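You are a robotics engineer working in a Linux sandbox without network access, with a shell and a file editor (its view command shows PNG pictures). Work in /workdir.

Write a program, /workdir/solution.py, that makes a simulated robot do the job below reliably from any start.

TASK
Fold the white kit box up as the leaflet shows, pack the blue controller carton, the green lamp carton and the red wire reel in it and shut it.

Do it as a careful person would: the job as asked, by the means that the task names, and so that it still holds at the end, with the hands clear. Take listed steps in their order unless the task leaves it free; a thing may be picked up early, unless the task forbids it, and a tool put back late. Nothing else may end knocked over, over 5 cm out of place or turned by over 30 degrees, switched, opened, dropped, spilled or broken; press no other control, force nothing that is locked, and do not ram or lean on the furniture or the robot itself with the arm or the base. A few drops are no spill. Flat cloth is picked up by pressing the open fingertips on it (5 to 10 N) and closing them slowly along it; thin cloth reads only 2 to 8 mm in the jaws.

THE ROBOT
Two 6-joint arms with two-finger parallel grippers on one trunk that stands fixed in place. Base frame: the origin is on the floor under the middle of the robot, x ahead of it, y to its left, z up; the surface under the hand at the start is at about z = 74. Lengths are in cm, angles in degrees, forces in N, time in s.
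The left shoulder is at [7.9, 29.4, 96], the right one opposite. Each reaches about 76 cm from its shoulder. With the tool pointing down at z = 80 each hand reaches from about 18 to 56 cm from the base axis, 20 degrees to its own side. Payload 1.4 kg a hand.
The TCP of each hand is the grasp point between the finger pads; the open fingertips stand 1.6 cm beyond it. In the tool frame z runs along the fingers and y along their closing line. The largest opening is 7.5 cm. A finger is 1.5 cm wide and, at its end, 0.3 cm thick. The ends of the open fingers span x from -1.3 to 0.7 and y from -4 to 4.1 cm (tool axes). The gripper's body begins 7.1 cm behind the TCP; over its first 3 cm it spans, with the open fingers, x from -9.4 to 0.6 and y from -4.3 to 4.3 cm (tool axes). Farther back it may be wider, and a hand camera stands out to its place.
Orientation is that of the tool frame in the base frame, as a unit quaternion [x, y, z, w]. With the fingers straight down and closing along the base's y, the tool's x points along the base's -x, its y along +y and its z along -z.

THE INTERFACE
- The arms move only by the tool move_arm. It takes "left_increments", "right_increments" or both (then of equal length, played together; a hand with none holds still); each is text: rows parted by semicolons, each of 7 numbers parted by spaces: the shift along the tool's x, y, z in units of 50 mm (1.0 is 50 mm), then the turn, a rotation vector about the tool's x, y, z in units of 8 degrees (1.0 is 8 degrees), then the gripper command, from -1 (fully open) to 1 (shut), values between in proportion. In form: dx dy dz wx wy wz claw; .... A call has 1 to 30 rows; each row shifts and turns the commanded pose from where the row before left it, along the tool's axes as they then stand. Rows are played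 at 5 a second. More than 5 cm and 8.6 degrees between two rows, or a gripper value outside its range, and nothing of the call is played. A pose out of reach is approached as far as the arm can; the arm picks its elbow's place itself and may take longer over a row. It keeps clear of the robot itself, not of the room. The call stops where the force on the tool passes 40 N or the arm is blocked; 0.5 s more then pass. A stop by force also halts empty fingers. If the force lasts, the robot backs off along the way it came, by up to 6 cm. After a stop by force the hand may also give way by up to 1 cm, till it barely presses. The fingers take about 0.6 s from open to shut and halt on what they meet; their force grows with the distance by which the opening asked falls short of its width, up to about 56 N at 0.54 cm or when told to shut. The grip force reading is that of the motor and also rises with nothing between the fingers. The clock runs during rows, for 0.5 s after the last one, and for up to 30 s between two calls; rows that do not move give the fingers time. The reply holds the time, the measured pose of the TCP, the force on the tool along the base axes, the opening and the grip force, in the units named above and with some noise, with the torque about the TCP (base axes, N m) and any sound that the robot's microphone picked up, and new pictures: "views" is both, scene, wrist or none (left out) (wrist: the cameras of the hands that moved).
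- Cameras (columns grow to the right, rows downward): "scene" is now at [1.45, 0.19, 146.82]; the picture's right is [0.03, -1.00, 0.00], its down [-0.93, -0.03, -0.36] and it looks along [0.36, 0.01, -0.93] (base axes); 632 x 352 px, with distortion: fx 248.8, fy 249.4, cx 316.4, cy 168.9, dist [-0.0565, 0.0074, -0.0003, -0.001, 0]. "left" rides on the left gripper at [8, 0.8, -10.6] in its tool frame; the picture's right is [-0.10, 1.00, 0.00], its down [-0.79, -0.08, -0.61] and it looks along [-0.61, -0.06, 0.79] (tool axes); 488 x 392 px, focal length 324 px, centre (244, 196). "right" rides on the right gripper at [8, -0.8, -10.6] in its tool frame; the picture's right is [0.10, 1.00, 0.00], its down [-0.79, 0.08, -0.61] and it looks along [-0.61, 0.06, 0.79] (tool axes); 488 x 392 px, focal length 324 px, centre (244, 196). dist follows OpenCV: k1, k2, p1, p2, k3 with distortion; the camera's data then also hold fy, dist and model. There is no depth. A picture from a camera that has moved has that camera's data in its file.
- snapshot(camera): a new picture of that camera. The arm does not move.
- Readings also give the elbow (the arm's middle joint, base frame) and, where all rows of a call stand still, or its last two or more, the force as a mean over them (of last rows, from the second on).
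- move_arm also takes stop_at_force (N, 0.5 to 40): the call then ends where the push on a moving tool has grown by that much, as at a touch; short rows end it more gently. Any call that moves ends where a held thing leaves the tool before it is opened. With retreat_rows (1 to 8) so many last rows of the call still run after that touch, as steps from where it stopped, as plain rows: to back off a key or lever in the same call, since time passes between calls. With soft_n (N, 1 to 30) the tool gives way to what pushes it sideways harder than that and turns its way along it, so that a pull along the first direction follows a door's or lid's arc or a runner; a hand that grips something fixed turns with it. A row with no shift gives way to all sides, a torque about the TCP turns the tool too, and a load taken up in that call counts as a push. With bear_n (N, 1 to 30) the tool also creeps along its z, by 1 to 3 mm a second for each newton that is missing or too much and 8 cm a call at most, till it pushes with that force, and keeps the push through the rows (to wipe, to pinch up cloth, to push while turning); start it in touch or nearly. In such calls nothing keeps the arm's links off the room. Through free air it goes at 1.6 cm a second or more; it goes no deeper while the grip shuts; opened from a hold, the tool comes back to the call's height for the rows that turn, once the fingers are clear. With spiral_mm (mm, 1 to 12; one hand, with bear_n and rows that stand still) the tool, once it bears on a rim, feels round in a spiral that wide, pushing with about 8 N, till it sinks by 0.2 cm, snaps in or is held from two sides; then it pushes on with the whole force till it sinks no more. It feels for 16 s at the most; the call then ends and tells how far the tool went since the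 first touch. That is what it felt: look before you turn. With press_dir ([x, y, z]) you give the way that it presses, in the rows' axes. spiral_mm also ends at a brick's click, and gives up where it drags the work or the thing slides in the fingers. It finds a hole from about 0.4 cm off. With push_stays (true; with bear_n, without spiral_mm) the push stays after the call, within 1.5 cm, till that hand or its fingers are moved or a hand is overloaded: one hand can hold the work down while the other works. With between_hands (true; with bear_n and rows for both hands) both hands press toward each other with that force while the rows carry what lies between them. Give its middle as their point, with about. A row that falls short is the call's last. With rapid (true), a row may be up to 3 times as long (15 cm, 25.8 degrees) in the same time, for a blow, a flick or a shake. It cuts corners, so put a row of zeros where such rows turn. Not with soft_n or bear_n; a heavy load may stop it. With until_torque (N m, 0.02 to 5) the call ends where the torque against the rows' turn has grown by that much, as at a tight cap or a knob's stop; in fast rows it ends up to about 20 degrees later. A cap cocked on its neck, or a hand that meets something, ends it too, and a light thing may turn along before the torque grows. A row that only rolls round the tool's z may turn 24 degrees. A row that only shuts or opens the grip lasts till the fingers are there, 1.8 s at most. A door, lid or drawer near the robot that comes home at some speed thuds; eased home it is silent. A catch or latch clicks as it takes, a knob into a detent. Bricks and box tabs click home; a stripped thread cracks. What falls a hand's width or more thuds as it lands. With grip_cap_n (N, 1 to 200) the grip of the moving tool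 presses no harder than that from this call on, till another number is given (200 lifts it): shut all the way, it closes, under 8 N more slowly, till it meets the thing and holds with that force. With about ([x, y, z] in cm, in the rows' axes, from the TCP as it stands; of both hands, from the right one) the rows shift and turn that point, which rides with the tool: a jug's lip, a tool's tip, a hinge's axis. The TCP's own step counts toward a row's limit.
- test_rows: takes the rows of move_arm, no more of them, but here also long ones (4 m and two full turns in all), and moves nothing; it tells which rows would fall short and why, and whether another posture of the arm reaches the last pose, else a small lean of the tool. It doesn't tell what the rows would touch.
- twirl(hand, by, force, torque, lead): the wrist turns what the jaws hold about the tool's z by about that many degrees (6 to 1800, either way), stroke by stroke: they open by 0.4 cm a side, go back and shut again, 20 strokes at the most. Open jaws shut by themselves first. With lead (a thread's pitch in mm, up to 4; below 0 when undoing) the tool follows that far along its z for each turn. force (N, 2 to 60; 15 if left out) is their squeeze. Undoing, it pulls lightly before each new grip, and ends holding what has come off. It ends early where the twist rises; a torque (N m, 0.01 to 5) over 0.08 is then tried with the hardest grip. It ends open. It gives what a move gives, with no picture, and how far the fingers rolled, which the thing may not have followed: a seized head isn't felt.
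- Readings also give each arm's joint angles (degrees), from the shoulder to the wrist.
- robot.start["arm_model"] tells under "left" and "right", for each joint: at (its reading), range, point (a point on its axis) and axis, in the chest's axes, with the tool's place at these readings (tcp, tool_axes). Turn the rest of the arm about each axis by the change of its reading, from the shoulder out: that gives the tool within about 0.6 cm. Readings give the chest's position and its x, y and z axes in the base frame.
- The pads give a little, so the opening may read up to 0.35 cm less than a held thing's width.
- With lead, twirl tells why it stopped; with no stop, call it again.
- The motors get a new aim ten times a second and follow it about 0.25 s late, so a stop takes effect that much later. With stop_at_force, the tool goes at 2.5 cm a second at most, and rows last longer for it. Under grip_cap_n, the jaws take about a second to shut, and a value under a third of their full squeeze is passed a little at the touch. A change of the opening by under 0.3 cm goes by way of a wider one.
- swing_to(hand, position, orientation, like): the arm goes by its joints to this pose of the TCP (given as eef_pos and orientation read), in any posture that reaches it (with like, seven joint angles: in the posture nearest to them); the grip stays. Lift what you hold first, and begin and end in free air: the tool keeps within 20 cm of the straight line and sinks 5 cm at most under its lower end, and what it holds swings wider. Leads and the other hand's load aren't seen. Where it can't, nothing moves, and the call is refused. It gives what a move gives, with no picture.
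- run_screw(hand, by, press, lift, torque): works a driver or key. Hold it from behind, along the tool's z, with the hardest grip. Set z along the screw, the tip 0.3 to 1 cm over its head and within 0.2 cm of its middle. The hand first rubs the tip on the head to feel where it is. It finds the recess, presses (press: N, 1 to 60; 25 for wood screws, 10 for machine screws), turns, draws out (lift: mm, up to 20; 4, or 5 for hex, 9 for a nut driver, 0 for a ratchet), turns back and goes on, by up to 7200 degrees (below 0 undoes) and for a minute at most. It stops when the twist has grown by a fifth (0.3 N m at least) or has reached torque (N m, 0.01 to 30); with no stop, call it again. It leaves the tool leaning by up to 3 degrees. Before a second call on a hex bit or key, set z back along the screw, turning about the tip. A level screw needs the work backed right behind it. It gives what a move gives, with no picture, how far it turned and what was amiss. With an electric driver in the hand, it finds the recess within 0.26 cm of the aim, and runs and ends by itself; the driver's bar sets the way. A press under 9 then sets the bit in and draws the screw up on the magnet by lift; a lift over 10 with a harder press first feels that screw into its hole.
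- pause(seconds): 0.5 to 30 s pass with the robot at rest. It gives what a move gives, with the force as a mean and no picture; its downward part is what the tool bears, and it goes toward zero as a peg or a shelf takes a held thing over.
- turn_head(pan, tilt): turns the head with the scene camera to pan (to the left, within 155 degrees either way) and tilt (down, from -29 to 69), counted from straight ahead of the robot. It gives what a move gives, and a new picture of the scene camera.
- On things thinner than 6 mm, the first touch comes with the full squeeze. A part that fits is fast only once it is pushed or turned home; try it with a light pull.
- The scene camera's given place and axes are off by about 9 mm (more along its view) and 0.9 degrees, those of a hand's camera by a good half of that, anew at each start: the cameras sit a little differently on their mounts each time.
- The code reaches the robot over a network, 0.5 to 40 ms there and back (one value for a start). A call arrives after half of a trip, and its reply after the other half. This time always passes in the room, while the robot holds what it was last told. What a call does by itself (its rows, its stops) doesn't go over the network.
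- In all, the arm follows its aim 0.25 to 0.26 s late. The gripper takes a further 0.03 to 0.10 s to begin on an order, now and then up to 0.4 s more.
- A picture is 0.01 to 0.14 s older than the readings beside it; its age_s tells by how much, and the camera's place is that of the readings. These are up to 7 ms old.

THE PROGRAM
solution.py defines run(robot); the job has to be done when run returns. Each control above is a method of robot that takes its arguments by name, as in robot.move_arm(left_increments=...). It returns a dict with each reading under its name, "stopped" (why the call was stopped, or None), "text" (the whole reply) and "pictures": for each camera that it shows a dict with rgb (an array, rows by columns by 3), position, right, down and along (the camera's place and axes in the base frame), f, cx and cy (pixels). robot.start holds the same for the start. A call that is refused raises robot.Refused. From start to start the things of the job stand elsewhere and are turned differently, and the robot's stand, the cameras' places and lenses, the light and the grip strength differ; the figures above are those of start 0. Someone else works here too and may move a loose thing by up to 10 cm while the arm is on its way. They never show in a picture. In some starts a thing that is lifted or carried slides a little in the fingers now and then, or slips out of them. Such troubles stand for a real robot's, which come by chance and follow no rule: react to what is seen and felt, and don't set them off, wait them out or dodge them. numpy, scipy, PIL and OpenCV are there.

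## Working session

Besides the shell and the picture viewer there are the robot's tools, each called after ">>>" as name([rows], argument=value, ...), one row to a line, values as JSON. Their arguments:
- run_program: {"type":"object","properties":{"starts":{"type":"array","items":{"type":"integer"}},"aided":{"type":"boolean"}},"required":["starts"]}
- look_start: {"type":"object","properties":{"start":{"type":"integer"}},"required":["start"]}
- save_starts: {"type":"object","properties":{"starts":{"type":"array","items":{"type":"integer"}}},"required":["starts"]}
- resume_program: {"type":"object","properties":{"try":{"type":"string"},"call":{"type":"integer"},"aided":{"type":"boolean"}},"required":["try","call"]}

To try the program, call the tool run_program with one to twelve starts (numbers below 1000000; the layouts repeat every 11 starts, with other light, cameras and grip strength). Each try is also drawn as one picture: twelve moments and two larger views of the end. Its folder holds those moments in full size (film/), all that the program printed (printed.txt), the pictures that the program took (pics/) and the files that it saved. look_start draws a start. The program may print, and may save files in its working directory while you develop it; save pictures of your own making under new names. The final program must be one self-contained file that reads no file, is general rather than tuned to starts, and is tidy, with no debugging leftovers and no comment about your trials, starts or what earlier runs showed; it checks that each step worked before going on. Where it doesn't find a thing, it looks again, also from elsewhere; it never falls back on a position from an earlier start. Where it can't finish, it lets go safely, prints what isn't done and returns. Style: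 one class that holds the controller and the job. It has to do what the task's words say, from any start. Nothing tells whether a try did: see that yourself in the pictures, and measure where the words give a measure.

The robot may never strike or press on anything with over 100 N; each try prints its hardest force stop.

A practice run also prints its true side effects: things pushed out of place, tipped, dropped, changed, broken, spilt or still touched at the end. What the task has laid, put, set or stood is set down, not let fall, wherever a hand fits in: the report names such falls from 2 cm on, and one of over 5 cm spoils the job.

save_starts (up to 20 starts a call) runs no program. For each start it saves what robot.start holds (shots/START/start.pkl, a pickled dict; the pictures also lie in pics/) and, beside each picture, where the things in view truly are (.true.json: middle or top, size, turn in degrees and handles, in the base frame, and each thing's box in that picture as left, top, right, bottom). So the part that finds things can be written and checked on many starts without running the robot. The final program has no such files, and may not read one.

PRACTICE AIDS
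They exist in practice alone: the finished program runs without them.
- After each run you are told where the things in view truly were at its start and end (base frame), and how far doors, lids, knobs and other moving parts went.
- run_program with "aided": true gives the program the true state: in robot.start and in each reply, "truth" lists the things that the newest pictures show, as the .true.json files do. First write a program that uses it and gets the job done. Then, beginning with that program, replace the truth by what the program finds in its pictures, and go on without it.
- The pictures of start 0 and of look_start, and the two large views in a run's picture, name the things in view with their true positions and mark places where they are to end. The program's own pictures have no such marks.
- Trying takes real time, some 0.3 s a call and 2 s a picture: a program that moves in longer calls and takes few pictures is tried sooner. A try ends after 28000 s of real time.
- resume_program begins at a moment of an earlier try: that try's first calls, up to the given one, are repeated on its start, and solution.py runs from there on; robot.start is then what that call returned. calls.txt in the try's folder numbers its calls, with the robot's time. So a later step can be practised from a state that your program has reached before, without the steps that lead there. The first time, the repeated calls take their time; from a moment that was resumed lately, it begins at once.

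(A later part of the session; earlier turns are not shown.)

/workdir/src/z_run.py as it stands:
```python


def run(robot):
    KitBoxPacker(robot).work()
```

```bash
cd /workdir; cat src/b_motion.py src/g_pack.py
```

```text
class KitBoxPacker:
    """Controller of both arms and all cameras, and the steps of the job."""

    def __init__(self, robot):
        self.robot = robot
        self.read = dict(robot.start)
        self.nominal = {hand: self.read_arm(hand) for hand in HANDS}
        self.arm = dict(self.nominal)
        self.head = np.zeros(6)
        self.q, self.sent = {}, {}
        for hand in HANDS:
            self.resync(hand)
        self.jaws = {hand: OPEN for hand in HANDS}
        self.lead = {hand: np.zeros(3) for hand in HANDS}
        self.heard = ''
        self.colours, self.tips, self.sightings = {}, {}, []
        self.box = None
        self.bend = {name: 0.0 for name in CREASES}
        self.working = {}  # the creases being worked on, each with the range of its bend
        self.items, self.loose = {}, set(ITEMS)
        self.carrying = self.reel_end = None
        self.table_edge = self.leaflet = None

    # ---------------------------------------------------------------- the arms

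    def read_arm(self, hand):
        model, chest = self.read['arm_model'][hand], vec(*self.read['chest position'])
        axes = Rotation.from_matrix(np.array(model['tool_axes']).T).as_matrix()
        low, high = np.array(model['range'])[JOINTS].T
        (p, R), camera = self.reading(hand), camera_of(self.read['pictures'][hand])
        return SimpleNamespace(
            at=np.array(model['at'])[JOINTS], low=low + 1, high=high - 1,
            point=np.array(model['point'])[JOINTS] + chest,
            axis=np.array([unit(model['axis'][j]) for j in JOINTS]),
            tip=model['tcp'] + chest + TIP * axes[:, 2], axes=axes,
            eye=(camera.p - p) @ R, eye_axes=R.T @ camera.R)

    def call(self, control, **arguments):
        try:
            reply = getattr(self.robot, control)(**arguments)
        except self.robot.Refused as refusal:
            raise Trouble(f'{control} was refused: {refusal}') from refusal
        self.read.update(reply)
        self.heard += ''.join(row for row in reply['text'].split('\n') if row.startswith('heard'))
        return reply

    def reading(self, hand):
        R = Rotation.from_quat(self.read[hand + '_orientation']).as_matrix()
        return self.read[hand + '_eef_pos'] + TIP * R[:, 2], R

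    def joints(self, hand):
        return np.array(self.read[hand + '_joint angles'])[JOINTS]

    def force(self, hand):
        return vec(*self.read[hand + '_ft_force'])

    def width(self, hand):
        return self.read[hand + '_width']

    def pose(self, hand):
        """Where the hand really is."""
        return forward(self.arm[hand], self.joints(hand))[:2]

    def aim(self, hand):
        """Where the hand has been told to be."""
        return forward(self.arm[hand], self.q[hand])[:2]

    def resync(self, hand):
        """Count further rows from where the hand is, as the robot does after a stop."""
        self.q[hand], self.sent[hand] = self.joints(hand), self.reading(hand)

    def solve(self, hand, p, R):
        """Joint angles for a pose, with the elbow up, or None."""
        azimuth = heading(p - self.arm[hand].point[0])
        roll = SIDE[hand] * wrap(heading(R[:, 0]) - azimuth - 180)
        if abs(roll) > 135:
            return None
        return inverse(self.arm[hand], p, R, vec(-SIDE[hand] * azimuth, 40, 80, 45, 90, roll))

    def reachable(self, hand, poses, opening=0.0):
        """How many of these poses the hand can take one after the other, clear of the stand."""
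        corners = np.array([(x, way * (opening / 2 + y), z) for way in (1, -1) for x, y, z in
                            ((0.6, 0.3, 0), (0.6, 2.6, -8.7), (-9.4, 2.6, -8.7), (7.5, 0, -12))])
        q = None
        for count, (p, R, *_) in enumerate(poses):
            q = self.solve(hand, p, R) if q is None else inverse(self.arm[hand], p, R, q)
            if q is None or abs(q[5]) > 113:
                return count
            if p[0] < STAND + 14 and any(tip[0] + (corners @ axes[0]).min() < STAND for tip, axes in
                                         ((p, R), forward(self.nominal[hand], q)[:2])):
                return count
        return len(poses)

    def plan(self, hand, path, step=3.5, angle=7.5, after=None):
        """Joint angles and jaw openings, row by row, through poses (p, R) or (p, R, opening)."""
        q, jaws = after or (self.q[hand], self.jaws[hand])
        (p, R), plan = forward(self.arm[hand], q)[:2], []
        for to, axes, *opening in path:
            if opening and abs(opening[0] - jaws) > 0.33:  # a smaller change would go by a wider opening
                jaws = opening[0]
            swing = to_rotvec(R.T @ axes)
            count = int(max(1, np.ceil(norm(to - p) / step), np.ceil(norm(swing) / angle)))
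            for part in np.arange(1, count + 1) / count:
                q = inverse(self.arm[hand], p + (to - p) * part, R @ from_rotvec(swing * part), q)
                if q is None:
                    raise Trouble(f'the {hand} hand cannot reach {to.round(1)}')
                plan.append((q, jaws))
            p, R = to, axes
        return plan

    def play(self, plans, wait=0, holding=False, **options):
        """Send the planned rows. Tells whether all of them were played.

        Where a panel springs out of the fingers, the hands carry on unless they are to be holding it.
        """
        count = max(map(len, plans.values())) + wait
        for first in range(0, count, 30):
            reply = self.call('move_arm', **options, **{
                hand + '_increments': ';'.join(self.row(hand, *plan[min(index, len(plan) - 1)])
                                               for index in range(first, min(first + 30, count)))
                for hand, plan in plans.items()})
            if reply['stopped'] or 'out of reach' in reply['text']:
                meant = {hand: plans.get(hand, [(self.q[hand], self.jaws[hand])]) for hand in HANDS}
                for hand in HANDS if reply['stopped'] else plans:
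                    self.resync(hand)
                slip = re.search(r'row (\d+).*left the tool', reply['stopped'] or '')
                if not slip or holding or self.carrying:
                    self.carrying = None if slip else self.carrying
                    return False
                rest = {hand: plan[first + int(slip[1]) - 1:] or plan[-1:] for hand, plan in meant.items()}
                return (self.move({hand: [(*forward(self.arm[hand], plan[0][0])[:2], plan[0][1])]
                                   for hand, plan in rest.items()}, step=1.5, angle=5)
                        and self.play({hand: rest[hand] for hand in plans}, wait, **options))
        return True

    def row(self, hand, q, opening):
        """The text of the row that takes a hand on to these joint angles."""
        (p, R), (to, axes) = self.sent[hand], forward(self.nominal[hand], q)[:2]
        self.q[hand], self.jaws[hand], self.sent[hand] = q, opening, (to, axes)
        shift = (to - TIP * axes[:, 2] - p + TIP * R[:, 2]) @ R
        claw = np.clip(1 - 2 * opening / OPEN, -1, 1)
        return ' '.join(f'{value:.5f}' for value in (*shift / 5, *to_rotvec(R.T @ axes) / 8, claw))

    def move(self, paths, step=3.5, angle=7.5, **options):
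        plans = {hand: self.plan(hand, path, step, angle) for hand, path in paths.items()}
        return self.play(plans, **options)

    def go(self, hand, *path, **options):
        """Take one hand through these poses; a stop on the way is trouble."""
        if not self.move({hand: path}, **options):
            raise Trouble(f'the {hand} hand was stopped: {self.read["stopped"] or "out of reach"}')

    def grip(self, hand, opening, force=200):
        self.go(hand, (*self.aim(hand), opening), wait=1 if opening else 5, grip_cap_n=force)

    def settle(self, hand, p, R):
        """Go to a pose in free air, making up for friction. Returns what had to be added for that."""
        self.go(hand, (p, R), wait=1)
        miss = p - self.pose(hand)[0]
        fix = 0.8 * miss * min(1, 1 / norm(miss)) * (norm(miss) > 0.2)
        if fix.any():
            self.go(hand, (p + fix, R), wait=1)
        return fix

    def route(self, hand, p, R, opening, height):
        """Plan the way up to this height above the table, across by the joints, and down."""
        def above(point, x=0):
            return vec(max(x, point[0]), point[1], max(TABLE + height, point[2]))

        start, axes = self.aim(hand)
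        try:
            plan = self.plan(hand, [(above(start), axes), (above(start, STAND + 11), axes)])
        except Trouble:
            plan = self.plan(hand, [(above(start, STAND + 11), tool(axes[:, 0]))])
        first, last = plan[-1][0], self.solve(hand, above(p, STAND + 11), R)
        if last is None:
            raise Trouble(f'the {hand} hand cannot reach {above(p).round(1)}')
        poses = [forward(self.arm[hand], q)[:2] for q in np.linspace(first, last, 13)]
        pace = max(max(norm(b[0] - a[0]) / 4, norm(to_rotvec(a[1].T @ b[1])) / 7.5)
                   for a, b in zip(poses, poses[1:]))
        for q in np.linspace(first, last, int(12 * pace) + 2)[1:]:
            tip, axes = forward(self.arm[hand], q)[:2]
            lifted = inverse(self.arm[hand], above(tip), axes, q)
            plan.append((q if lifted is None else lifted, opening))
        return plan + self.plan(hand, [(above(p), R), (p, R)], after=plan[-1])

    def travel(self, goals, height=10, **options):
        """Take each hand to its goal (p, R, opening), over everything on the table."""
        plans = {hand: self.route(hand, *goal, height) for hand, goal in goals.items()}
        self.lead.update({hand: np.zeros(3) for hand in goals})
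        if not self.play(plans, wait=1, **options):
            raise Trouble(f'a hand was stopped on its way: {self.read["stopped"] or "out of reach"}')

    def home(self, hand):
        return vec(32, 32 * SIDE[hand], TABLE + 17), tool(-X), self.jaws[hand]

    def retire(self, *hands):
        self.travel({hand: self.home(hand) for hand in hands}, grip_cap_n=200)

    def back_off(self):
        """Put back an item that is carried, let go of the box and take both hands aside."""
        with suppress(Trouble):
            self.put_back()
        for hand in sorted(HANDS, key=lambda hand: -self.pose(hand)[0][2]):
            with suppress(Trouble):
                self.withdraw(hand)
        for hand in 2 * sorted(HANDS, key=lambda hand: -SIDE[hand] * self.pose(hand)[0][1]):
            if norm(self.pose(hand)[0] - self.home(hand)[0]) > 2:
                with suppress(Trouble):
                    self.retire(hand)

    def put_back(self):
        if self.carrying:
            (hand, p, R), self.carrying = self.carrying, None
            if self.width(hand) > 3:
                self.travel({hand: (p + 1.5 * Z, R, 0)}, height=7.5)
                self.release(hand, p, R)

    def withdraw(self, hand):
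        """Let go of whatever a hand holds or presses, and draw the fingers back out of the box."""
        p, R = self.pose(hand)
        if p[2] < TABLE + 15:
            opening = min(OPEN, self.width(hand) + 1.5 * (self.width(hand) > self.jaws[hand] + 0.1))
            self.move({hand: [(p + 0.3 * Z, R, opening)]}, step=1.5, wait=3)
            for length in (8, 5, 3):
                if self.reachable(hand, [(p - length * R[:, 2], R)]):
                    self.move({hand: [(p - length * R[:, 2], R)]}, step=1.5)
                    break

    def persist(self, action, *arguments, tries=7):
        """Do a step; after trouble, back off and begin it again with a new look."""
        for left in reversed(range(tries)):
            try:
                return action(*arguments)
            except Trouble:
                self.back_off()
                if not left:
                    raise

    def pushing(self, hand, p, R, force, contact=None):
        """The pose to ask for so that the soft arm, held back at (p, R), pushes with this force."""
        q = inverse(self.arm[hand], p, R, self.q[hand])
        if q is None:
            raise Trouble(f'the {hand} hand cannot reach {p.round(1)}')
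        _, _, *joints = forward(self.arm[hand], q)
        torques = jacobian(p if contact is None else contact, *joints)[:3].T @ force / 100
        return forward(self.arm[hand], q + np.degrees(torques / STIFFNESS))[:2]

    def press(self, hand, p, R, force, contact=None):
        """Press down on a surface at p. Returns the push that has to be asked for to get that."""
        self.go(hand, (p, R), step=0.7)
        asked = 0
        for _ in range(5):
            missing = force - self.force(hand)[2]
            if abs(missing) < 2.5:
                break
            asked += 0.7 * missing
            self.go(hand, self.pushing(hand, p, R, -asked * Z, contact), step=0.5)
            if self.pose(hand)[0][2] < p[2] - 1.3:
                raise Trouble(f'the {hand} hand finds nothing to press on')
        return asked


    # ---------------------------------------------------------------- the lid's panels and the packing

    def fold_flap(self):
        self.station(LID_TO_RIGHT, 3)
        self.fold_up('right', 'flap')

    def fold_wing(self, side):
        self.station(LID_TO_ROBOT, 1.4)
        self.fold_up(OTHER[side], side + ' wing')

    def packing_pose(self, name, hand, R):
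        """The pose in which a hand that has taken an item with the axes R sets it down in the box."""
        x, y = PLACES[name]
        camera = self.way({BLUE: -SIDE[hand] * Y, GREEN: X, REEL: self.reel_end * Y}[name])
        return self.at(x, 0.25 + self.reel_end * y, CARD + 0.5), turn(Z, heading(camera) - heading(R[:, 0])) @ R

    def packing_grasp(self, name, grasps):
        for hand, R in grasps:
            p, axes = self.packing_pose(name, hand, R)
            if self.reachable(hand, [(p + 7 * Z, axes), (p, axes)]) == 2:
                return hand, R, R
        return None

    def inside(self, name, place):
        """Whether an item lies on the box's floor, clear of where the wings and the flap go."""
        x, y, _ = (vec(*place[:2], TABLE) - self.at(0, 0, 0)) @ turn(Z, self.box[2])
        half = vec(*ITEMS[name]) / 2
        reach = half if name == REEL else abs(turn(Z, place[2] - self.box[2])[:2, :2]) @ half
        return abs(x) + reach[0] < 8.0 and abs(y - 0.4) + reach[1] < 5.8

    def pack(self, name):
        self.station(PACKING)
        self.locate(*self.loose)
        self.reel_end = self.reel_end or -np.sign(self.items[REEL][1])
        hand, taken = self.pick(name, lambda grasps: self.packing_grasp(name, grasps))
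        p, R = self.packing_pose(name, hand, taken)
        self.travel({hand: (vec(*p[:2], TABLE + 6.9), R, 0)}, height=6.9)
        self.check_place(hand)
        view = self.view(hand)
        view.mask[:] = 0
        tip = self.pose(hand)[0]
        seen = self.find_item(view, name, tip[2] - TABLE - 0.45)
        if seen is None or norm(seen[:2] - tip[:2]) > 2.5:
            raise Trouble(f'the {name} has shifted in the fingers')
        p, R = self.packing_pose(name, hand, taken)
        along = level(heading(R[:, 0]))
        p -= along * (along[:2] @ (seen[:2] - tip[:2]))
        self.release(hand, p + self.settle(hand, p + 6.1 * Z, R), R)
        seen = self.find_item(self.view(hand), name, CARD)
        self.retire(hand)
        if seen is None:
            seen = self.find_item(self.view('scene'), name, CARD)
        if seen is None or not self.inside(name, seen):
            raise Trouble(f'the {name} does not lie in its place in the box')
        self.items[name] = seen
        self.loose.remove(name)
```

```bash
cd /workdir; nproc; cat dev/sum.sh; df -h /workdir | tail -1
```

```text
2
#!/bin/bash
for d in /workdir/runs/$1_*; do echo "== $(basename $d) $(grep MARK $d/log.txt | tail -1)"; grep -E "TROUBLE|FAILED" $d/log.txt | cut -c1-${2:-150}; done
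/dev/vda        252G  6.7G   75G   9% /
```

>>> run_program(starts=[22,23,26,27,29,31], aided=true)

```text
start 22: the program ran to its end; ended at 1404 s after 869 calls; force stops 0; side effects: none; picture: runs/075_start22/film.png
truly, at the start (base frame, cm): white kit box middle [41.4, 5.3, 74.1], turned -72.0 degrees; blue controller carton middle [48.2, 29.4, 74.9], turned 101.0 degrees; white kit box inside top [41.6, 5.4, 74.3], turned -72.0 degrees; green lamp carton middle [53.8, -11.6, 74.9], turned 55.0 degrees; red wire reel middle [38.1, -16.1, 74.9], turned -119.0 degrees; white kit box right front ear middle [36.0, -8.2, 74.1], turned to -0.0 degrees (shut 90.0, open 0.0); white kit box inner wall middle [27.1, 0.8, 74.1], turned to -0.0 degrees (shut 90.0, open 0.0); white kit box wall top middle [29.9, 1.7, 74.1], turned to -0.0 degrees (shut 90.0, open 0.0); white kit box front wall middle [32.6, 2.5, 74.1], turned to -0.0 degrees (shut 90.0, open 0.0); white kit box right side middle [44.8, -5.4, 74.1], turned to -0.0 degrees (shut 90.0, open 0.0); white kit box left front ear middle [29.2, 13.2, 74.1], turned to -0.0 degrees (shut 90.0, open 0.0); white kit box left side middle [38.0, 16.0, 74.1], turned to -0.0 degrees (shut 90.0, open 0.0); white kit box right back ear middle [53.5, -2.6, 74.1], turned to 0.0 degrees (shut 90.0, open 0.0); white kit box back wall middle [50.2, 8.1, 74.1], turned to -0.0 degrees (shut 90.0, open 0.0); white kit box left back ear middle [46.8, 18.8, 74.1], turned to 0.0 degrees (shut 90.0, open 0.0); white kit box right lid wing middle [61.8, 1.2, 74.1], turned to 0.0 degrees (shut 90.0, open 0.0)
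truly, at the end (base frame, cm): white kit box middle [36.1, 2.3, 74.1], turned -178.0 degrees; blue controller carton middle [40.0, 1.7, 75.2], turned 93.0 degrees; white kit box inside top [36.1, 2.2, 74.3], turned -178.0 degrees; green lamp carton middle [32.6, 4.3, 75.2], turned 3.0 degrees; red wire reel middle [32.8, -1.0, 75.2], turned -37.0 degrees; white kit box wall top middle [35.8, 8.7, 79.3], turned to 87.1 degrees (shut 90.0, open 0.0); white kit box front wall middle [35.8, 9.0, 76.7], turned to 89.4 degrees (shut 90.0, open 0.0); white kit box inner wall middle [35.8, 8.3, 76.8], turned to 92.1 degrees (shut 90.0, open 0.0); white kit box lid flap middle [35.8, 7.9, 76.8], turned to 85.9 degrees (shut 90.0, open 0.0); white kit box right back ear middle [30.5, -4.2, 76.7], turned to 89.5 degrees (shut 90.0, open 0.0); white kit box back wall middle [36.3, -4.4, 76.7], turned to 87.6 degrees (shut 90.0, open 0.0); white kit box left back ear middle [42.1, -3.8, 76.7], turned to 89.4 degrees (shut 90.0, open 0.0); white kit box lid middle [36.1, 1.6, 79.1], turned to 93.9 degrees (shut 90.0, open 0.0); white kit box right side middle [27.4, 2.0, 76.7], turned to 89.7 degrees (shut 90.0, open 0.0); white kit box right lid wing middle [27.9, 1.5, 77.2], turned to 89.5 degrees (shut 90.0, open 0.0); white kit box left side middle [44.7, 2.7, 76.7], turned to 89.6 degrees (shut 90.0, open 0.0)
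truly, parts that move: white kit box right front ear turns from 90 (shut) to 0 (open) degrees: -0 at the start, -52.7 to 157.5 on the way, 89.6 at the end; white kit box inner wall turns from 90 (shut) to 0 (open) degrees: -0 at the start, -0 to 110.5 on the way, 92.1 at the end; white kit box wall top turns from 90 (shut) to 0 (open) degrees: -0 at the start, -0.8 to 94 on the way, 87.1 at the end; white kit box front wall turns from 90 (shut) to 0 (open) degrees: -0 at the start, -0.8 to 90.9 on the way, 89.4 at the end; white kit box right side turns from 90 (shut) to 0 (open) degrees: -0 at the start, -0 to 153.3 on the way, 89.7 at the end; white kit box left front ear turns from 90 (shut) to 0 (open) degrees: -0 at the start, -39 to 154.2 on the way, 89.6 at the end; white kit box left side turns from 90 (shut) to 0 (open) degrees: -0 at the start, -0 to 149.7 on the way, 89.6 at the end; white kit box right back ear turns from 90 (shut) to 0 (open) degrees: 0 at the start, -52.7 to 159.8 on the way, 89.5 at the end

start 23: the program ran to its end; ended at 1406 s after 892 calls; force stops 0; side effects: none; picture: runs/075_start23/film.png
truly, at the start (base frame, cm): white kit box middle [33.1, 9.7, 74.1], turned -116.0 degrees; blue controller carton middle [40.9, 30.3, 74.9], turned -129.0 degrees; white kit box inside top [33.2, 9.6, 74.3], turned -116.0 degrees; green lamp carton middle [27.9, -28.6, 74.9], turned 153.0 degrees; red wire reel middle [37.9, -25.2, 74.9], turned -120.0 degrees; white kit box front wall middle [24.8, 13.8, 74.1], turned to -0.0 degrees (shut 90.0, open 0.0); white kit box right back ear middle [36.4, -4.4, 74.1], turned to 0.0 degrees (shut 90.0, open 0.0); white kit box left side middle [38.0, 19.8, 74.1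], turned to -0.0 degrees (shut 90.0, open 0.0); white kit box wall top middle [22.2, 15.0, 74.1], turned to -0.0 degrees (shut 90.0, open 0.0); white kit box left front ear middle [29.7, 23.8, 74.1], turned to -0.0 degrees (shut 90.0, open 0.0); white kit box back wall middle [41.4, 5.7, 74.1], turned to -0.0 degrees (shut 90.0, open 0.0); white kit box right side middle [28.2, -0.4, 74.1], turned to -0.0 degrees (shut 90.0, open 0.0); white kit box inner wall middle [19.6, 16.3, 74.1], turned to -0.0 degrees (shut 90.0, open 0.0); white kit box right lid wing middle [45.0, -7.3, 74.1], turned to 0.0 degrees (shut 90.0, open 0.0); white kit box left back ear middle [46.2, 15.8, 74.1], turned to 0.0 degrees (shut 90.0, open 0.0); white kit box right front ear middle [19.8, 3.7, 74.1], turned to -0.0 degrees (shut 90.0, open 0.0)
truly, at the end (base frame, cm): white kit box middle [37.2, 2.2, 74.1], turned 180.0 degrees; blue controller carton middle [40.8, 2.0, 75.2], turned 90.0 degrees; white kit box inside top [37.2, 2.1, 74.3], turned 180.0 degrees; green lamp carton middle [34.0, 4.4, 75.2], turned 180.0 degrees; red wire reel middle [33.7, -0.1, 75.2], turned -27.0 degrees; white kit box wall top middle [37.2, 8.6, 79.3], turned to 77.2 degrees (shut 90.0, open 0.0); white kit box front wall middle [37.2, 8.9, 76.7], turned to 89.6 degrees (shut 90.0, open 0.0); white kit box inner wall middle [37.2, 8.2, 76.9], turned to 101.8 degrees (shut 90.0, open 0.0); white kit box lid flap middle [37.2, 7.8, 76.5], turned to 84.4 degrees (shut 90.0, open 0.0); white kit box back wall middle [37.1, -4.5, 76.7], turned to 87.7 degrees (shut 90.0, open 0.0); white kit box right back ear middle [31.3, -4.0, 76.7], turned to 89.9 degrees (shut 90.0, open 0.0); white kit box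 lid middle [37.2, 1.5, 78.9], turned to 95.3 degrees (shut 90.0, open 0.0); white kit box left back ear middle [42.9, -4.2, 76.7], turned to 89.5 degrees (shut 90.0, open 0.0); white kit box right side middle [28.5, 2.3, 76.7], turned to 89.8 degrees (shut 90.0, open 0.0); white kit box right lid wing middle [29.0, 1.8, 77.0], turned to 89.6 degrees (shut 90.0, open 0.0); white kit box left side middle [45.8, 2.2, 76.7], turned to 89.9 degrees (shut 90.0, open 0.0)
truly, parts that move: white kit box front wall turns from 90 (shut) to 0 (open) degrees: -0 at the start, -1.2 to 90.6 on the way, 89.6 at the end; white kit box right back ear turns from 90 (shut) to 0 (open) degrees: 0 at the start, -40.6 to 158.9 on the way, 89.9 at the end; white kit box left side turns from 90 (shut) to 0 (open) degrees: -0 at the start, -0 to 155 on the way, 89.9 at the end; white kit box wall top turns from 90 (shut) to 0 (open) degrees: -0 at the start, -0.3 to 95.3 on the way, 77.2 at the end; white kit box left front ear turns from 90 (shut) to 0 (open) degrees: -0 at the start, -58.7 to 153 on the way, 89.6 at the end; white kit box back wall turns from 90 (shut) to 0 (open) degrees: -0 at the start, -2.5 to 90.5 on the way, 87.7 at the end; white kit box right side turns from 90 (shut) to 0 (open) degrees: -0 at the start, -0 to 150 on the way, 89.8 at the end; white kit box inner wall turns from 90 (shut) to 0 (open) degrees: -0 at the start, -0.1 to 105.5 on the way, 101.8 at the end

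start 26: the program ran to its end; ended at 1576 s after 970 calls; force stops 0; side effects: none; picture: runs/075_start26/film.png
truly, at the start (base frame, cm): white kit box middle [42.6, 12.9, 74.1], turned -117.0 degrees; blue controller carton middle [47.0, 43.5, 74.9], turned 15.0 degrees; white kit box inside top [42.7, 12.8, 74.3], turned -117.0 degrees; green lamp carton middle [42.5, -18.2, 74.9], turned -95.0 degrees; red wire reel middle [56.6, -14.8, 74.9], turned 71.0 degrees; white kit box front wall middle [34.3, 17.1, 74.1], turned to -0.0 degrees (shut 90.0, open 0.0); white kit box wall top middle [31.8, 18.4, 74.1], turned to -0.0 degrees (shut 90.0, open 0.0); white kit box inner wall middle [29.2, 19.7, 74.1], turned to -0.0 degrees (shut 90.0, open 0.0); white kit box left front ear middle [39.4, 27.1, 74.1], turned to -0.0 degrees (shut 90.0, open 0.0); white kit box right front ear middle [29.2, 7.1, 74.1], turned to -0.0 degrees (shut 90.0, open 0.0); white kit box right side middle [37.5, 2.9, 74.1], turned to -0.0 degrees (shut 90.0, open 0.0); white kit box left side middle [47.6, 22.9, 74.1], turned to -0.0 degrees (shut 90.0, open 0.0); white kit box right back ear middle [45.7, -1.2, 74.1], turned to 0.0 degrees (shut 90.0, open 0.0); white kit box back wall middle [50.8, 8.7, 74.1], turned to -0.0 degrees (shut 90.0, open 0.0); white kit box left back ear middle [55.8, 18.7, 74.1], turned to 0.0 degrees (shut 90.0, open 0.0); white kit box right lid wing middle [54.2, -4.3, 74.1], turned to 0.0 degrees (shut 90.0, open 0.0)
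truly, at the end (base frame, cm): white kit box middle [36.3, 2.7, 74.1], turned 179.0 degrees; blue controller carton middle [40.2, 2.4, 75.2], turned -90.0 degrees; white kit box inside top [36.3, 2.5, 74.3], turned 179.0 degrees; green lamp carton middle [33.3, 4.8, 75.2], turned 180.0 degrees; red wire reel middle [32.9, -0.2, 75.2], turned -100.0 degrees; white kit box wall top middle [36.4, 9.1, 79.3], turned to 76.3 degrees (shut 90.0, open 0.0); white kit box front wall middle [36.4, 9.4, 76.7], turned to 89.6 degrees (shut 90.0, open 0.0); white kit box inner wall middle [36.4, 8.7, 76.9], turned to 102.7 degrees (shut 90.0, open 0.0); white kit box lid flap middle [36.4, 8.2, 77.0], turned to 86.7 degrees (shut 90.0, open 0.0); white kit box back wall middle [36.2, -4.1, 76.7], turned to 87.6 degrees (shut 90.0, open 0.0); white kit box right back ear middle [30.4, -3.6, 76.7], turned to 89.4 degrees (shut 90.0, open 0.0); white kit box lid middle [36.3, 2.0, 79.2], turned to 93.1 degrees (shut 90.0, open 0.0); white kit box right side middle [27.6, 2.8, 76.7], turned to 89.6 degrees (shut 90.0, open 0.0); white kit box right lid wing middle [28.1, 2.4, 77.3], turned to 89.4 degrees (shut 90.0, open 0.0); white kit box left back ear middle [42.0, -3.7, 76.7], turned to 89.5 degrees (shut 90.0, open 0.0); white kit box left lid wing middle [44.3, 2.2, 77.3], turned to 96.5 degrees (shut 90.0, open 0.0)
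truly, parts that move: white kit box front wall turns from 90 (shut) to 0 (open) degrees: -0 at the start, -2.5 to 90.9 on the way, 89.6 at the end; white kit box wall top turns from 90 (shut) to 0 (open) degrees: -0 at the start, -1.5 to 94 on the way, 76.3 at the end; white kit box inner wall turns from 90 (shut) to 0 (open) degrees: -0 at the start, -0 to 108.7 on the way, 102.7 at the end; white kit box left front ear turns from 90 (shut) to 0 (open) degrees: -0 at the start, -36.6 to 153.8 on the way, 89.6 at the end; white kit box right front ear turns from 90 (shut) to 0 (open) degrees: -0 at the start, -62 to 159.3 on the way, 89.6 at the end; white kit box right side turns from 90 (shut) to 0 (open) degrees: -0 at the start, -0 to 156 on the way, 89.6 at the end; white kit box left side turns from 90 (shut) to 0 (open) degrees: -0 at the start, -0 to 149.1 on the way, 90.8 at the end; white kit box right back ear turns from 90 (shut) to 0 (open) degrees: 0 at the start, -62 to 159.2 on the way, 89.4 at the end

start 27: the program ran to its end; ended at 1474 s after 912 calls; force stops 0; side effects: none; picture: runs/075_start27/film.png
truly, at the start (base frame, cm): white kit box middle [43.0, 6.1, 74.1], turned -113.0 degrees; blue controller carton middle [37.4, 38.9, 74.9], turned 71.0 degrees; white kit box inside top [43.1, 6.0, 74.3], turned -113.0 degrees; green lamp carton middle [31.7, -10.3, 74.9], turned 168.0 degrees; red wire reel middle [46.1, -22.7, 74.9], turned -59.0 degrees; white kit box right side middle [38.6, -4.3, 74.1], turned to -0.0 degrees (shut 90.0, open 0.0); white kit box right front ear middle [30.1, -0.7, 74.1], turned to -0.0 degrees (shut 90.0, open 0.0); white kit box right back ear middle [47.1, -7.8, 74.1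], turned to 0.0 degrees (shut 90.0, open 0.0); white kit box inner wall middle [29.2, 11.9, 74.1], turned to -0.0 degrees (shut 90.0, open 0.0); white kit box wall top middle [31.8, 10.8, 74.1], turned to -0.0 degrees (shut 90.0, open 0.0); white kit box front wall middle [34.5, 9.6, 74.1], turned to -0.0 degrees (shut 90.0, open 0.0); white kit box left front ear middle [38.8, 20.0, 74.1], turned to -0.0 degrees (shut 90.0, open 0.0); white kit box back wall middle [51.5, 2.5, 74.1], turned to -0.0 degrees (shut 90.0, open 0.0); white kit box right lid wing middle [55.9, -10.3, 74.1], turned to 0.0 degrees (shut 90.0, open 0.0); white kit box left side middle [47.3, 16.4, 74.1], turned to -0.0 degrees (shut 90.0, open 0.0); white kit box lid middle [59.5, -0.8, 74.1], turned to -0.0 degrees (shut 90.0, open 0.0)
truly, at the end (base frame, cm): white kit box middle [35.8, 2.3, 74.1], turned 179.0 degrees; blue controller carton middle [39.5, 1.8, 75.2], turned -90.0 degrees; white kit box inside top [35.8, 2.1, 74.3], turned 179.0 degrees; green lamp carton middle [32.6, 4.2, 75.2], turned 179.0 degrees; red wire reel middle [32.1, -0.7, 75.2], turned 46.0 degrees; white kit box wall top middle [35.9, 8.7, 79.3], turned to 89.8 degrees (shut 90.0, open 0.0); white kit box front wall middle [35.9, 9.0, 76.7], turned to 89.4 degrees (shut 90.0, open 0.0); white kit box inner wall middle [35.9, 8.3, 76.7], turned to 89.4 degrees (shut 90.0, open 0.0); white kit box lid flap middle [35.9, 7.8, 76.5], turned to 84.5 degrees (shut 90.0, open 0.0); white kit box back wall middle [35.7, -4.4, 76.7], turned to 87.8 degrees (shut 90.0, open 0.0); white kit box right back ear middle [29.9, -4.0, 76.7], turned to 89.5 degrees (shut 90.0, open 0.0); white kit box lid middle [35.8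, 1.6, 78.9], turned to 95.2 degrees (shut 90.0, open 0.0); white kit box right side middle [27.1, 2.4, 76.7], turned to 89.7 degrees (shut 90.0, open 0.0); white kit box left back ear middle [41.5, -4.1, 76.7], turned to 89.5 degrees (shut 90.0, open 0.0); white kit box left side middle [44.4, 2.2, 76.7], turned to 90.1 degrees (shut 90.0, open 0.0); white kit box left lid wing middle [43.9, 1.7, 77.0], turned to 91.8 degrees (shut 90.0, open 0.0)
truly, parts that move: white kit box right side turns from 90 (shut) to 0 (open) degrees: -0 at the start, -0 to 149.1 on the way, 89.7 at the end; white kit box right front ear turns from 90 (shut) to 0 (open) degrees: -0 at the start, -37.2 to 159.2 on the way, 89.6 at the end; white kit box right back ear turns from 90 (shut) to 0 (open) degrees: 0 at the start, -37.2 to 158.7 on the way, 89.5 at the end; white kit box inner wall turns from 90 (shut) to 0 (open) degrees: -0 at the start, -0 to 102.9 on the way, 89.4 at the end; white kit box wall top turns from 90 (shut) to 0 (open) degrees: -0 at the start, -0.2 to 97.7 on the way, 89.8 at the end; white kit box front wall turns from 90 (shut) to 0 (open) degrees: -0 at the start, -0.3 to 90.6 on the way, 89.4 at the end; white kit box left front ear turns from 90 (shut) to 0 (open) degrees: -0 at the start, -43.7 to 155.9 on the way, 89.6 at the end; white kit box back wall turns from 90 (shut) to 0 (open) degrees: -0 at the start, -3.8 to 90.5 on the way, 87.8 at the end

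start 29: the program ran to its end; ended at 1500 s after 943 calls; force stops 0; side effects: none; picture: runs/075_start29/film.png
truly, at the start (base frame, cm): white kit box middle [49.0, -3.1, 74.1], turned -178.0 degrees; blue controller carton middle [34.0, 22.0, 74.9], turned 58.0 degrees; white kit box inside top [49.0, -3.2, 74.3], turned -178.0 degrees; green lamp carton middle [30.5, -11.0, 74.9], turned 61.0 degrees; red wire reel middle [38.3, -33.2, 74.9], turned 127.0 degrees; white kit box right lid wing middle [39.4, -21.6, 74.1], turned to 0.0 degrees (shut 90.0, open 0.0); white kit box right back ear middle [38.1, -12.6, 74.1], turned to 0.0 degrees (shut 90.0, open 0.0); white kit box lid middle [49.5, -21.0, 74.1], turned to -0.0 degrees (shut 90.0, open 0.0); white kit box back wall middle [49.3, -12.3, 74.1], turned to -0.0 degrees (shut 90.0, open 0.0); white kit box right front ear middle [37.6, 5.9, 74.1], turned to -0.0 degrees (shut 90.0, open 0.0); white kit box right side middle [37.8, -3.4, 74.1], turned to -0.0 degrees (shut 90.0, open 0.0); white kit box lid flap middle [49.7, -29.2, 74.1], turned to 0.0 degrees (shut 90.0, open 0.0); white kit box inner wall middle [48.6, 11.9, 74.1], turned to -0.0 degrees (shut 90.0, open 0.0); white kit box wall top middle [48.7, 9.0, 74.1], turned to -0.0 degrees (shut 90.0, open 0.0); white kit box front wall middle [48.8, 6.1, 74.1], turned to -0.0 degrees (shut 90.0, open 0.0); white kit box left lid wing middle [59.6, -21.0, 74.1], turned to 0.0 degrees (shut 90.0, open 0.0)
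truly, at the end (base frame, cm): white kit box middle [36.5, 2.1, 74.1], turned -179.0 degrees; blue controller carton middle [40.5, 1.9, 75.2], turned -89.0 degrees; white kit box inside top [36.5, 1.9, 74.3], turned -179.0 degrees; green lamp carton middle [33.1, 4.1, 75.2], turned 1.0 degrees; red wire reel middle [33.2, -0.7, 75.2], turned -95.0 degrees; white kit box wall top middle [36.4, 8.4, 79.3], turned to 77.0 degrees (shut 90.0, open 0.0); white kit box front wall middle [36.4, 8.8, 76.7], turned to 89.6 degrees (shut 90.0, open 0.0); white kit box inner wall middle [36.4, 8.1, 76.9], turned to 102.0 degrees (shut 90.0, open 0.0); white kit box lid flap middle [36.4, 7.6, 76.8], turned to 85.6 degrees (shut 90.0, open 0.0); white kit box back wall middle [36.5, -4.7, 76.7], turned to 87.6 degrees (shut 90.0, open 0.0); white kit box right back ear middle [30.7, -4.3, 76.7], turned to 89.5 degrees (shut 90.0, open 0.0); white kit box left back ear middle [42.3, -4.2, 76.7], turned to 89.5 degrees (shut 90.0, open 0.0); white kit box lid middle [36.5, 1.4, 79.1], turned to 94.1 degrees (shut 90.0, open 0.0); white kit box right side middle [27.8, 2.0, 76.7], turned to 89.8 degrees (shut 90.0, open 0.0); white kit box right lid wing middle [28.2, 1.6, 77.2], turned to 89.8 degrees (shut 90.0, open 0.0); white kit box left side middle [45.1, 2.2, 76.7], turned to 90.0 degrees (shut 90.0, open 0.0)
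truly, parts that move: white kit box right lid wing turns from 90 (shut) to 0 (open) degrees: 0 at the start, 0 to 161.6 on the way, 89.8 at the end; white kit box right back ear turns from 90 (shut) to 0 (open) degrees: 0 at the start, -44.3 to 158.7 on the way, 89.5 at the end; white kit box lid turns from 90 (shut) to 0 (open) degrees: -0 at the start, -6 to 94.1 on the way, 94.1 at the end; white kit box back wall turns from 90 (shut) to 0 (open) degrees: -0 at the start, -3 to 90.5 on the way, 87.6 at the end; white kit box right front ear turns from 90 (shut) to 0 (open) degrees: -0 at the start, -44.3 to 159.4 on the way, 89.6 at the end; white kit box right side turns from 90 (shut) to 0 (open) degrees: -0 at the start, -0 to 151 on the way, 89.8 at the end; white kit box lid flap turns from 90 (shut) to 0 (open) degrees: 0 at the start, 0 to 126.9 on the way, 85.6 at the end; white kit box inner wall turns from 90 (shut) to 0 (open) degrees: -0 at the start, -0 to 109.4 on the way, 102 at the end

start 31: the program ran to its end; ended at 1583 s after 947 calls; force stops 0; side effects: none; picture: runs/075_start31/film.png
truly, at the start (base frame, cm): white kit box middle [52.8, -9.4, 74.1], turned -26.0 degrees; blue controller carton middle [35.3, 11.2, 74.9], turned 138.0 degrees; white kit box inside top [52.9, -9.2, 74.3], turned -26.0 degrees; green lamp carton middle [34.2, 0.1, 74.9], turned 168.0 degrees; red wire reel middle [30.2, -31.0, 74.9], turned 76.0 degrees; white kit box left back ear middle [46.8, 3.8, 74.1], turned to 0.0 degrees (shut 90.0, open 0.0); white kit box left side middle [42.7, -4.4, 74.1], turned to -0.0 degrees (shut 90.0, open 0.0); white kit box left front ear middle [38.6, -12.7, 74.1], turned to -0.0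 degrees (shut 90.0, open 0.0); white kit box inner wall middle [46.1, -22.8, 74.1], turned to -0.0 degrees (shut 90.0, open 0.0); white kit box wall top middle [47.4, -20.2, 74.1], turned to -0.0 degrees (shut 90.0, open 0.0); white kit box left lid wing middle [51.8, 11.5, 74.1], turned to 0.0 degrees (shut 90.0, open 0.0); white kit box front wall middle [48.7, -17.6, 74.1], turned to -0.0 degrees (shut 90.0, open 0.0); white kit box back wall middle [56.9, -1.1, 74.1], turned to -0.0 degrees (shut 90.0, open 0.0); white kit box lid middle [60.8, 6.7, 74.1], turned to -0.0 degrees (shut 90.0, open 0.0); white kit box right front ear middle [58.7, -22.6, 74.1], turned to -0.0 degrees (shut 90.0, open 0.0); white kit box lid flap middle [64.4, 14.1, 74.1], turned to 0.0 degrees (shut 90.0, open 0.0)
truly, at the end (base frame, cm): white kit box middle [36.3, 3.2, 74.1], turned -179.0 degrees; blue controller carton middle [40.0, 2.9, 75.2], turned 91.0 degrees; white kit box inside top [36.3, 3.1, 74.3], turned -179.0 degrees; green lamp carton middle [32.9, 5.4, 75.2], turned -177.0 degrees; red wire reel middle [32.9, 0.4, 75.2], turned -173.0 degrees; white kit box wall top middle [36.1, 9.6, 79.3], turned to 77.2 degrees (shut 90.0, open 0.0); white kit box front wall middle [36.1, 9.9, 76.7], turned to 89.6 degrees (shut 90.0, open 0.0); white kit box inner wall middle [36.1, 9.2, 76.9], turned to 101.8 degrees (shut 90.0, open 0.0); white kit box lid flap middle [36.1, 8.8, 76.8], turned to 86.0 degrees (shut 90.0, open 0.0); white kit box lid middle [36.3, 2.5, 79.1], turned to 93.8 degrees (shut 90.0, open 0.0); white kit box back wall middle [36.5, -3.5, 76.7], turned to 87.6 degrees (shut 90.0, open 0.0); white kit box right back ear middle [30.6, -3.2, 76.7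], turned to 89.5 degrees (shut 90.0, open 0.0); white kit box right side middle [27.6, 3.0, 76.7], turned to 89.8 degrees (shut 90.0, open 0.0); white kit box right lid wing middle [28.1, 2.6, 77.2], turned to 89.3 degrees (shut 90.0, open 0.0); white kit box left back ear middle [42.2, -2.9, 76.7], turned to 89.7 degrees (shut 90.0, open 0.0); white kit box left lid wing middle [44.4, 3.0, 77.2], turned to 94.0 degrees (shut 90.0, open 0.0)
truly, parts that move: white kit box left back ear turns from 90 (shut) to 0 (open) degrees: 0 at the start, -40.3 to 156.1 on the way, 89.7 at the end; white kit box left side turns from 90 (shut) to 0 (open) degrees: -0 at the start, -0 to 150 on the way, 89.9 at the end; white kit box left front ear turns from 90 (shut) to 0 (open) degrees: -0 at the start, -40.3 to 155.5 on the way, 89.6 at the end; white kit box inner wall turns from 90 (shut) to 0 (open) degrees: -0 at the start, -0 to 107.2 on the way, 101.8 at the end; white kit box wall top turns from 90 (shut) to 0 (open) degrees: -0 at the start, -0.8 to 92.8 on the way, 77.2 at the end; white kit box left lid wing turns from 90 (shut) to 0 (open) degrees: 0 at the start, 0 to 165.1 on the way, 94 at the end; white kit box front wall turns from 90 (shut) to 0 (open) degrees: -0 at the start, -0.7 to 90.9 on the way, 89.6 at the end; white kit box back wall turns from 90 (shut) to 0 (open) degrees: -0 at the start, -1.2 to 90.5 on the way, 87.6 at the end
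```

```bash
cd /workdir; cp dev/box.py dev/box_075.py; dev/sum.sh 075 170; cat src/f_wall.py
```

```text
== 075_start22 869 MARK 13 shut the lid clock 1403.8 real 1153
== 075_start23 892 MARK 13 shut the lid clock 1406.0 real 1163
== 075_start26 970 MARK 13 shut the lid clock 1575.5 real 1272
270 TROUBLE the right hand cannot reach [36.2 -9.6 75.7] ['fold_side', 'fold_up', 'pinch', 'pushing']
438 TROUBLE the left back ear does not stay in ['fold_ears']
== 075_start27 912 MARK 13 shut the lid clock 1474.2 real 1223
59 TROUBLE a hand was stopped on its way: stopped in row 12 (right hand): the held thing left the tool; the commanded pose is now the measured one ['clear_table', 'park',
== 075_start29 943 MARK 13 shut the lid clock 1499.5 real 1198
== 075_start31 947 MARK 13 shut the lid clock 1583.4 real 1317
414 TROUBLE the left back ear does not stay in ['fold_ears']
    # ---------------------------------------------------------------- the double front wall

    def raise_wall(self, hand):
        """Stand the front wall up by the edge of the inner wall, and let it sink half way back."""
        hinge, out, along = self.crease('front wall')

        def arc(angle, radius=None):
            radius = radius or np.interp(angle, [0, 30, 100], [9.5, 9, 8.8])
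            lean = np.interp(angle, [0, 40, 70, 100], [42, 38, 25, 15])
            return hinge + radius * raised(out, angle), tool(along, out, lean)

        self.slip_under(hand, 'inner wall', 1.1)
        self.bend['front wall'], self.working = 42, {'front wall': (0, 70), 'inner wall': (0, 50)}
        self.go(hand, *[arc(angle) for angle in range(10, 101, 10)], step=0.7, angle=4, wait=3)
        self.go(hand, *[arc(angle) for angle in (85, 70, 55, 42)], arc(42, 12.5), step=1)
        self.go(hand, (hinge + 9 * out + 14 * Z, tool(along, out, 15)))
        self.look(hand)
        if self.bend['front wall'] < 25:
            raise Trouble('the front wall has not come up')

    def form_top(self, hand):
        """Crease the narrow wall top: grip down to the front wall, lower it and turn the hand up."""
        hinge, out, along = self.crease('front wall')

        def astride(angle, lean, back=0):
            inner = hinge + 4.3 * raised(out, angle) + CARD / 2 * raised(out, angle + 90)
            width = (hinge + 5.1 * raised(out, angle) - inner) @ raised(out, -lean) + CARD / 2
            R = tool(along, out, lean)
            return inner + width / 2 * raised(out, -lean) - back * R[:, 2], R

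        rest = self.bend['front wall']
        lean = 83 - rest
        R = tool(along, out, lean)
        edge = hinge + 5.8 * raised(out, rest) + 4.85 * raised(out, rest + self.bend['inner wall'])
        self.travel({hand: (edge - 3 * R[:, 2], R, 5.5)}, height=11)
        fix = self.settle(hand, edge - 2 * R[:, 2], R)
        hinge += fix
        self.go(hand, (edge + fix + 1.5 * R[:, 2], R), (*astride(rest, lean), 3), step=1.2, wait=1)
        self.grip(hand, 0, 30)
        if self.width(hand) < 0.1:
            raise Trouble('the front wall is not between the fingers')
        self.working = {'front wall': (0, 70), 'wall top': (0, 75)}
        for angle, lean, force in ((30, lean, 5), (22, lean, 9), (15, 40, 10), (13, 28, 10), (12, 15, 10),
                                   (11, 2, 10), (10, -10, 10)):
            self.go(hand, self.pushing(hand, *astride(angle, lean), -force * Z), step=0.5, angle=3)
        self.call('pause', seconds=2)
        self.go(hand, astride(20, -5), astride(35, 0), step=0.7, angle=4)
        self.grip(hand, 3)
        self.bend.update({'front wall': 27, 'wall top': 45, 'inner wall': 17})
        self.go(hand, astride(42, -5, 3), astride(42, -10, 8), step=1.2)
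        self.go(hand, (hinge + 9 * out + 14 * Z, tool(along, out, 15)))
        self.look(hand)
        if self.bend['wall top'] < 25:
            raise Trouble('the wall top is not creased')

    def roll_over(self, hand, holder):
        """Stand the front wall up with the outer finger, and roll the inner wall in with the other."""
        hinge, out, along = self.crease('front wall')

        def standing(angle, width=OPEN, back=0):
            R = tool(along, out, 42)
            outer = hinge + 4.2 * raised(out, angle) - CARD / 2 * raised(out, angle + 90) - back * R[:, 2]
            push = 0.06 * angle * raised(out, angle + 90) * (angle > rest)
            return (*self.pushing(hand, outer - width / 2 * raised(out, -42), R, push, outer), width)

        def hook(roll):
            inner = (hinge + 5.1 * Z + 0.7 * raised(out, 90 + np.interp(roll, [60, 120, 180], [45, 85, 90]))
                     + np.interp(roll, [90, 180], [3.3, 3.9]) * raised(out, 90 + roll) + CARD / 2 * raised(out, roll))
            lean = np.interp(roll, [70, 90, 150], [42, 25, 0])
            width = ((hinge - inner) @ out + CARD / 2) / cos(lean)
            push = np.interp(roll, [70, 140], [-5, 0]) * out
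            return (*self.pushing(hand, inner + width / 2 * raised(out, -lean), tool(along, out, lean), push), width)

        rest = min(self.bend['front wall'] - 5, 20)
        p, R = hinge + 12 * out + 13 * Z, tool(along, out, 42)
        self.travel({hand: (p, R, OPEN)}, height=13)
        hinge += self.settle(hand, *standing(rest, back=7)[:2])
        self.go(hand, *[standing(angle) for angle in np.linspace(rest, 90, 7)], step=1, wait=1)
        self.go(hand, *[standing(90, width) for width in (7, 6.5, 6, 5.5, 5)])
        self.bend.update({'front wall': 48, 'wall top': 48, 'inner wall': 30})
        self.working = {'front wall': (0, 97), 'inner wall': (12, 70)}
        for roll in range(70, 181, 10):
            self.go(hand, hook(roll), step=0.6, angle=5, grip_cap_n=30)
            if roll < 150 and self.force(hand)[2] > 18:
                raise Trouble('an ear is in the way of the inner wall')
            if roll == 130:
                self.lift_off(holder)
        self.grip(hand, 0, 30)
        for _ in range(8):
            if self.force(hand)[2] < 1.5 or self.width(hand) < 1.1:
                break
            p, R = self.aim(hand)
            self.go(hand, (p + 0.3 * Z, R), wait=3)
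        self.grip(hand, 0, 45)
        self.bend['inner wall'] = 55

    def latch(self, hand):
        """Press the clamped double wall down and rock it inward till its tabs click into the floor."""
        _, out, along = self.crease('front wall')
        p = self.pose(hand)[0]
        for lean in (*range(0, -25, -4), -12, 0, *range(-8, -29, -4)):
            R = tool(along, out, lean)
            if self.heard.count('click') < 2:
                self.move({hand: [self.pushing(hand, p + 3 * (Z + R[:, 2]), R, -18 * Z)]}, wait=1)
        self.move({hand: [(p, tool(along))]}, wait=2)
        self.grip(hand, OPEN)
        self.go(hand, (p + 4.5 * Z, tool(along)), step=1)
        self.go(hand, (p + 11 * Z, tool(along)))
        if 'click' not in self.heard:
            raise Trouble('the tabs have not clicked into the floor')
        self.bend.update({'front wall': 90, 'wall top': 79, 'inner wall': 100})
        self.working = {'front wall': (0, 97)}
        self.call('pause', seconds=4)
        self.look(hand, moved=1)
        if self.bend['front wall'] < 75:
            self.bend.update({'wall top': 48, 'inner wall': 55})
            raise Trouble('the front wall has sprung open')
        self.bend.update({'front wall': 90, 'left front ear': 90, 'right front ear': 90})

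    def fold_front(self):
        hand, holder = 'left', 'right'
        self.station(LID_TO_RIGHT, 3)
        flat = self.bend['front wall'] < 25 and self.bend['wall top'] < 25
        for enough in (13, 13, 10, 10):
            if flat and self.bend['inner wall'] < enough:
                self.pinch(hand, 'inner wall')
        self.retire(hand)
        self.hold(holder, (0, 0.4, CARD), 24, 29)
        if flat:
            self.raise_wall(hand)
        if self.bend['wall top'] < 25:
            self.form_top(hand)
        if self.bend['front wall'] < 75:
            self.heard = ''
        self.roll_over(hand, holder)
        self.latch(hand)
        self.retire(hand)
```

```bash
cd /workdir; for s in 22 27 23; do echo == $s; grep -n "latch" runs/075_start$s/log.txt | sed -E 's/ (LS|RS|LF|LB|RF|RB|BW|LID)=-?[0-9]+//g' | cut -d: -f2- | cut -c1-150; grep "heard" runs/075_start$s/log.txt | cut -c1-100; grep -B1 -E "MARK (6|9|12|13)" runs/075_start$s/log.txt | grep -oE "WT=[0-9]+ IW=[0-9]+" | tr '\n' ';'; echo; done
```

```text
== 22
508 fold_front/latch l[ 0.3 -6.1  1.5] F[-4  0 23] w0.8 FW=90 WT=70 IW=110 B37.6,1.8,-180 t0
509 fold_front/latch l[ 0.3 -6.1  1.5] F[ 0 -4 24] w0.9 FW=90 WT=73 IW=108 B37.6,1.8,-180 t0
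510 fold_front/latch l[ 0.2 -6.1  1.5] F[ 1 -8 25] w1.0 FW=90 WT=76 IW=104 B37.6,1.8,-180 t0
511 fold_front/latch l[ 0.2 -5.9  1.4] F[ 1 -8 23] w1.1 FW=90 WT=79 IW=101 B37.6,1.5,180 t0
512 fold_front/latch l[ 0.3 -6.1  1.7] F[-2  1  0] w0.9 FW=90 WT=77 IW=104 B37.4,1.8,-179 t0
513 latch/grip l[ 0.2 -6.   1.7] F[ 3 -1  0] w7.5 FW=90 WT=76 IW=103 B37.4,1.8,-179 t0
514 fold_front/latch l[ 0.2 -6.   6. ] F[-1  1 -2] w7.5 FW=90 WT=76 IW=103 B37.4,1.8,-179 t0
515 fold_front/latch l[-0.4 -5.7 12.3] F[ 0  1 -1] w7.5 FW=90 WT=76 IW=103 B37.4,1.8,-179 t0
516 fold_front/latch l[ 0.1 -6.  12.4] F[ 0  0 -2] w7.5 FW=90 WT=76 IW=103 B37.4,1.8,-179 t0
511   ! heard: click, click
WT=76 IW=103;WT=76 IW=102;WT=76 IW=102;
== 27
550 fold_front/latch l[-0.  -6.2  1.7] F[-1 -1 24] w0.9 FW=90 WT=78 IW=103 B36.8,1.6,-179 t0
551 fold_front/latch l[ 0.1 -6.   1.7] F[ 0 -3 20] w0.9 FW=90 WT=80 IW=101 B36.8,1.6,-179 t0
552 fold_front/latch l[ 0.1 -6.2  2. ] F[-2  2  0] w0.9 FW=90 WT=79 IW=101 B36.6,1.7,-179 t0
553 latch/grip l[-0.1 -6.1  2.1] F[-2  1  0] w7.5 FW=90 WT=79 IW=100 B36.6,1.7,-179 t0
554 fold_front/latch l[-0.1 -6.   6.4] F[ 0  1 -1] w7.5 FW=90 WT=79 IW=100 B36.6,1.7,-179 t0
555 fold_front/latch l[-0.6 -5.8 12.8] F[ 0  1 -1] w7.5 FW=90 WT=79 IW=100 B36.6,1.7,-179 t0
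556 fold_front/latch l[-0.1 -6.  13. ] F[-1  1 -1] w7.5 FW=90 WT=79 IW=100 B36.6,1.7,-179 t0
551   ! heard: click, click
WT=79 IW=100;WT=80 IW=100;WT=80 IW=99;
== 23
521 fold_front/latch l[ 0.  -5.5  2.1] F[-1 -3 19] w1.2 FW=90 WT=70 IW=104 B38.3,1.0,-180 t0
522 fold_front/latch l[ 0.1 -5.5  2.1] F[ 0 -5 18] w1.2 FW=90 WT=70 IW=104 B38.3,1.0,-180 t0
523 fold_front/latch l[ 0.1 -5.6  2. ] F[-6 -2 20] w1.0 FW=90 WT=75 IW=106 B38.3,0.9,-180 t0
524 fold_front/latch l[-0.  -5.3  1.9] F[ 0 -6 20] w1.1 FW=90 WT=79 IW=102 B38.3,0.5,180 t0
525 fold_front/latch l[-0.1 -4.8  1.9] F[-1 -6 21] w1.2 FW=90 WT=82 IW=98 B38.4,0.0,180 t0
526 fold_front/latch l[ 0.2 -5.8  2.4] F[-4  1 -2] w0.9 FW=90 WT=76 IW=104 B38.0,1.2,-180 t0
527 latch/grip l[-0.1 -5.7  2.5] F[ 1  0 -1] w7.5 FW=90 WT=76 IW=103 B38.0,1.2,-180 t0
528 fold_front/latch l[-0.2 -5.6  6.8] F[-1  0 -1] w7.5 FW=90 WT=76 IW=103 B38.0,1.2,-180 t0
529 fold_front/latch l[-0.5 -5.3 13.3] F[-1 -1 -1] w7.5 FW=90 WT=76 IW=103 B38.0,1.2,-180 t0
530 fold_front/latch l[-0.  -5.6 13.4] F[ 0 -1 -2] w7.5 FW=90 WT=76 IW=103 B38.0,1.2,-180 t0
525   ! heard: click, click
WT=76 IW=103;WT=76 IW=103;WT=76 IW=103;
```

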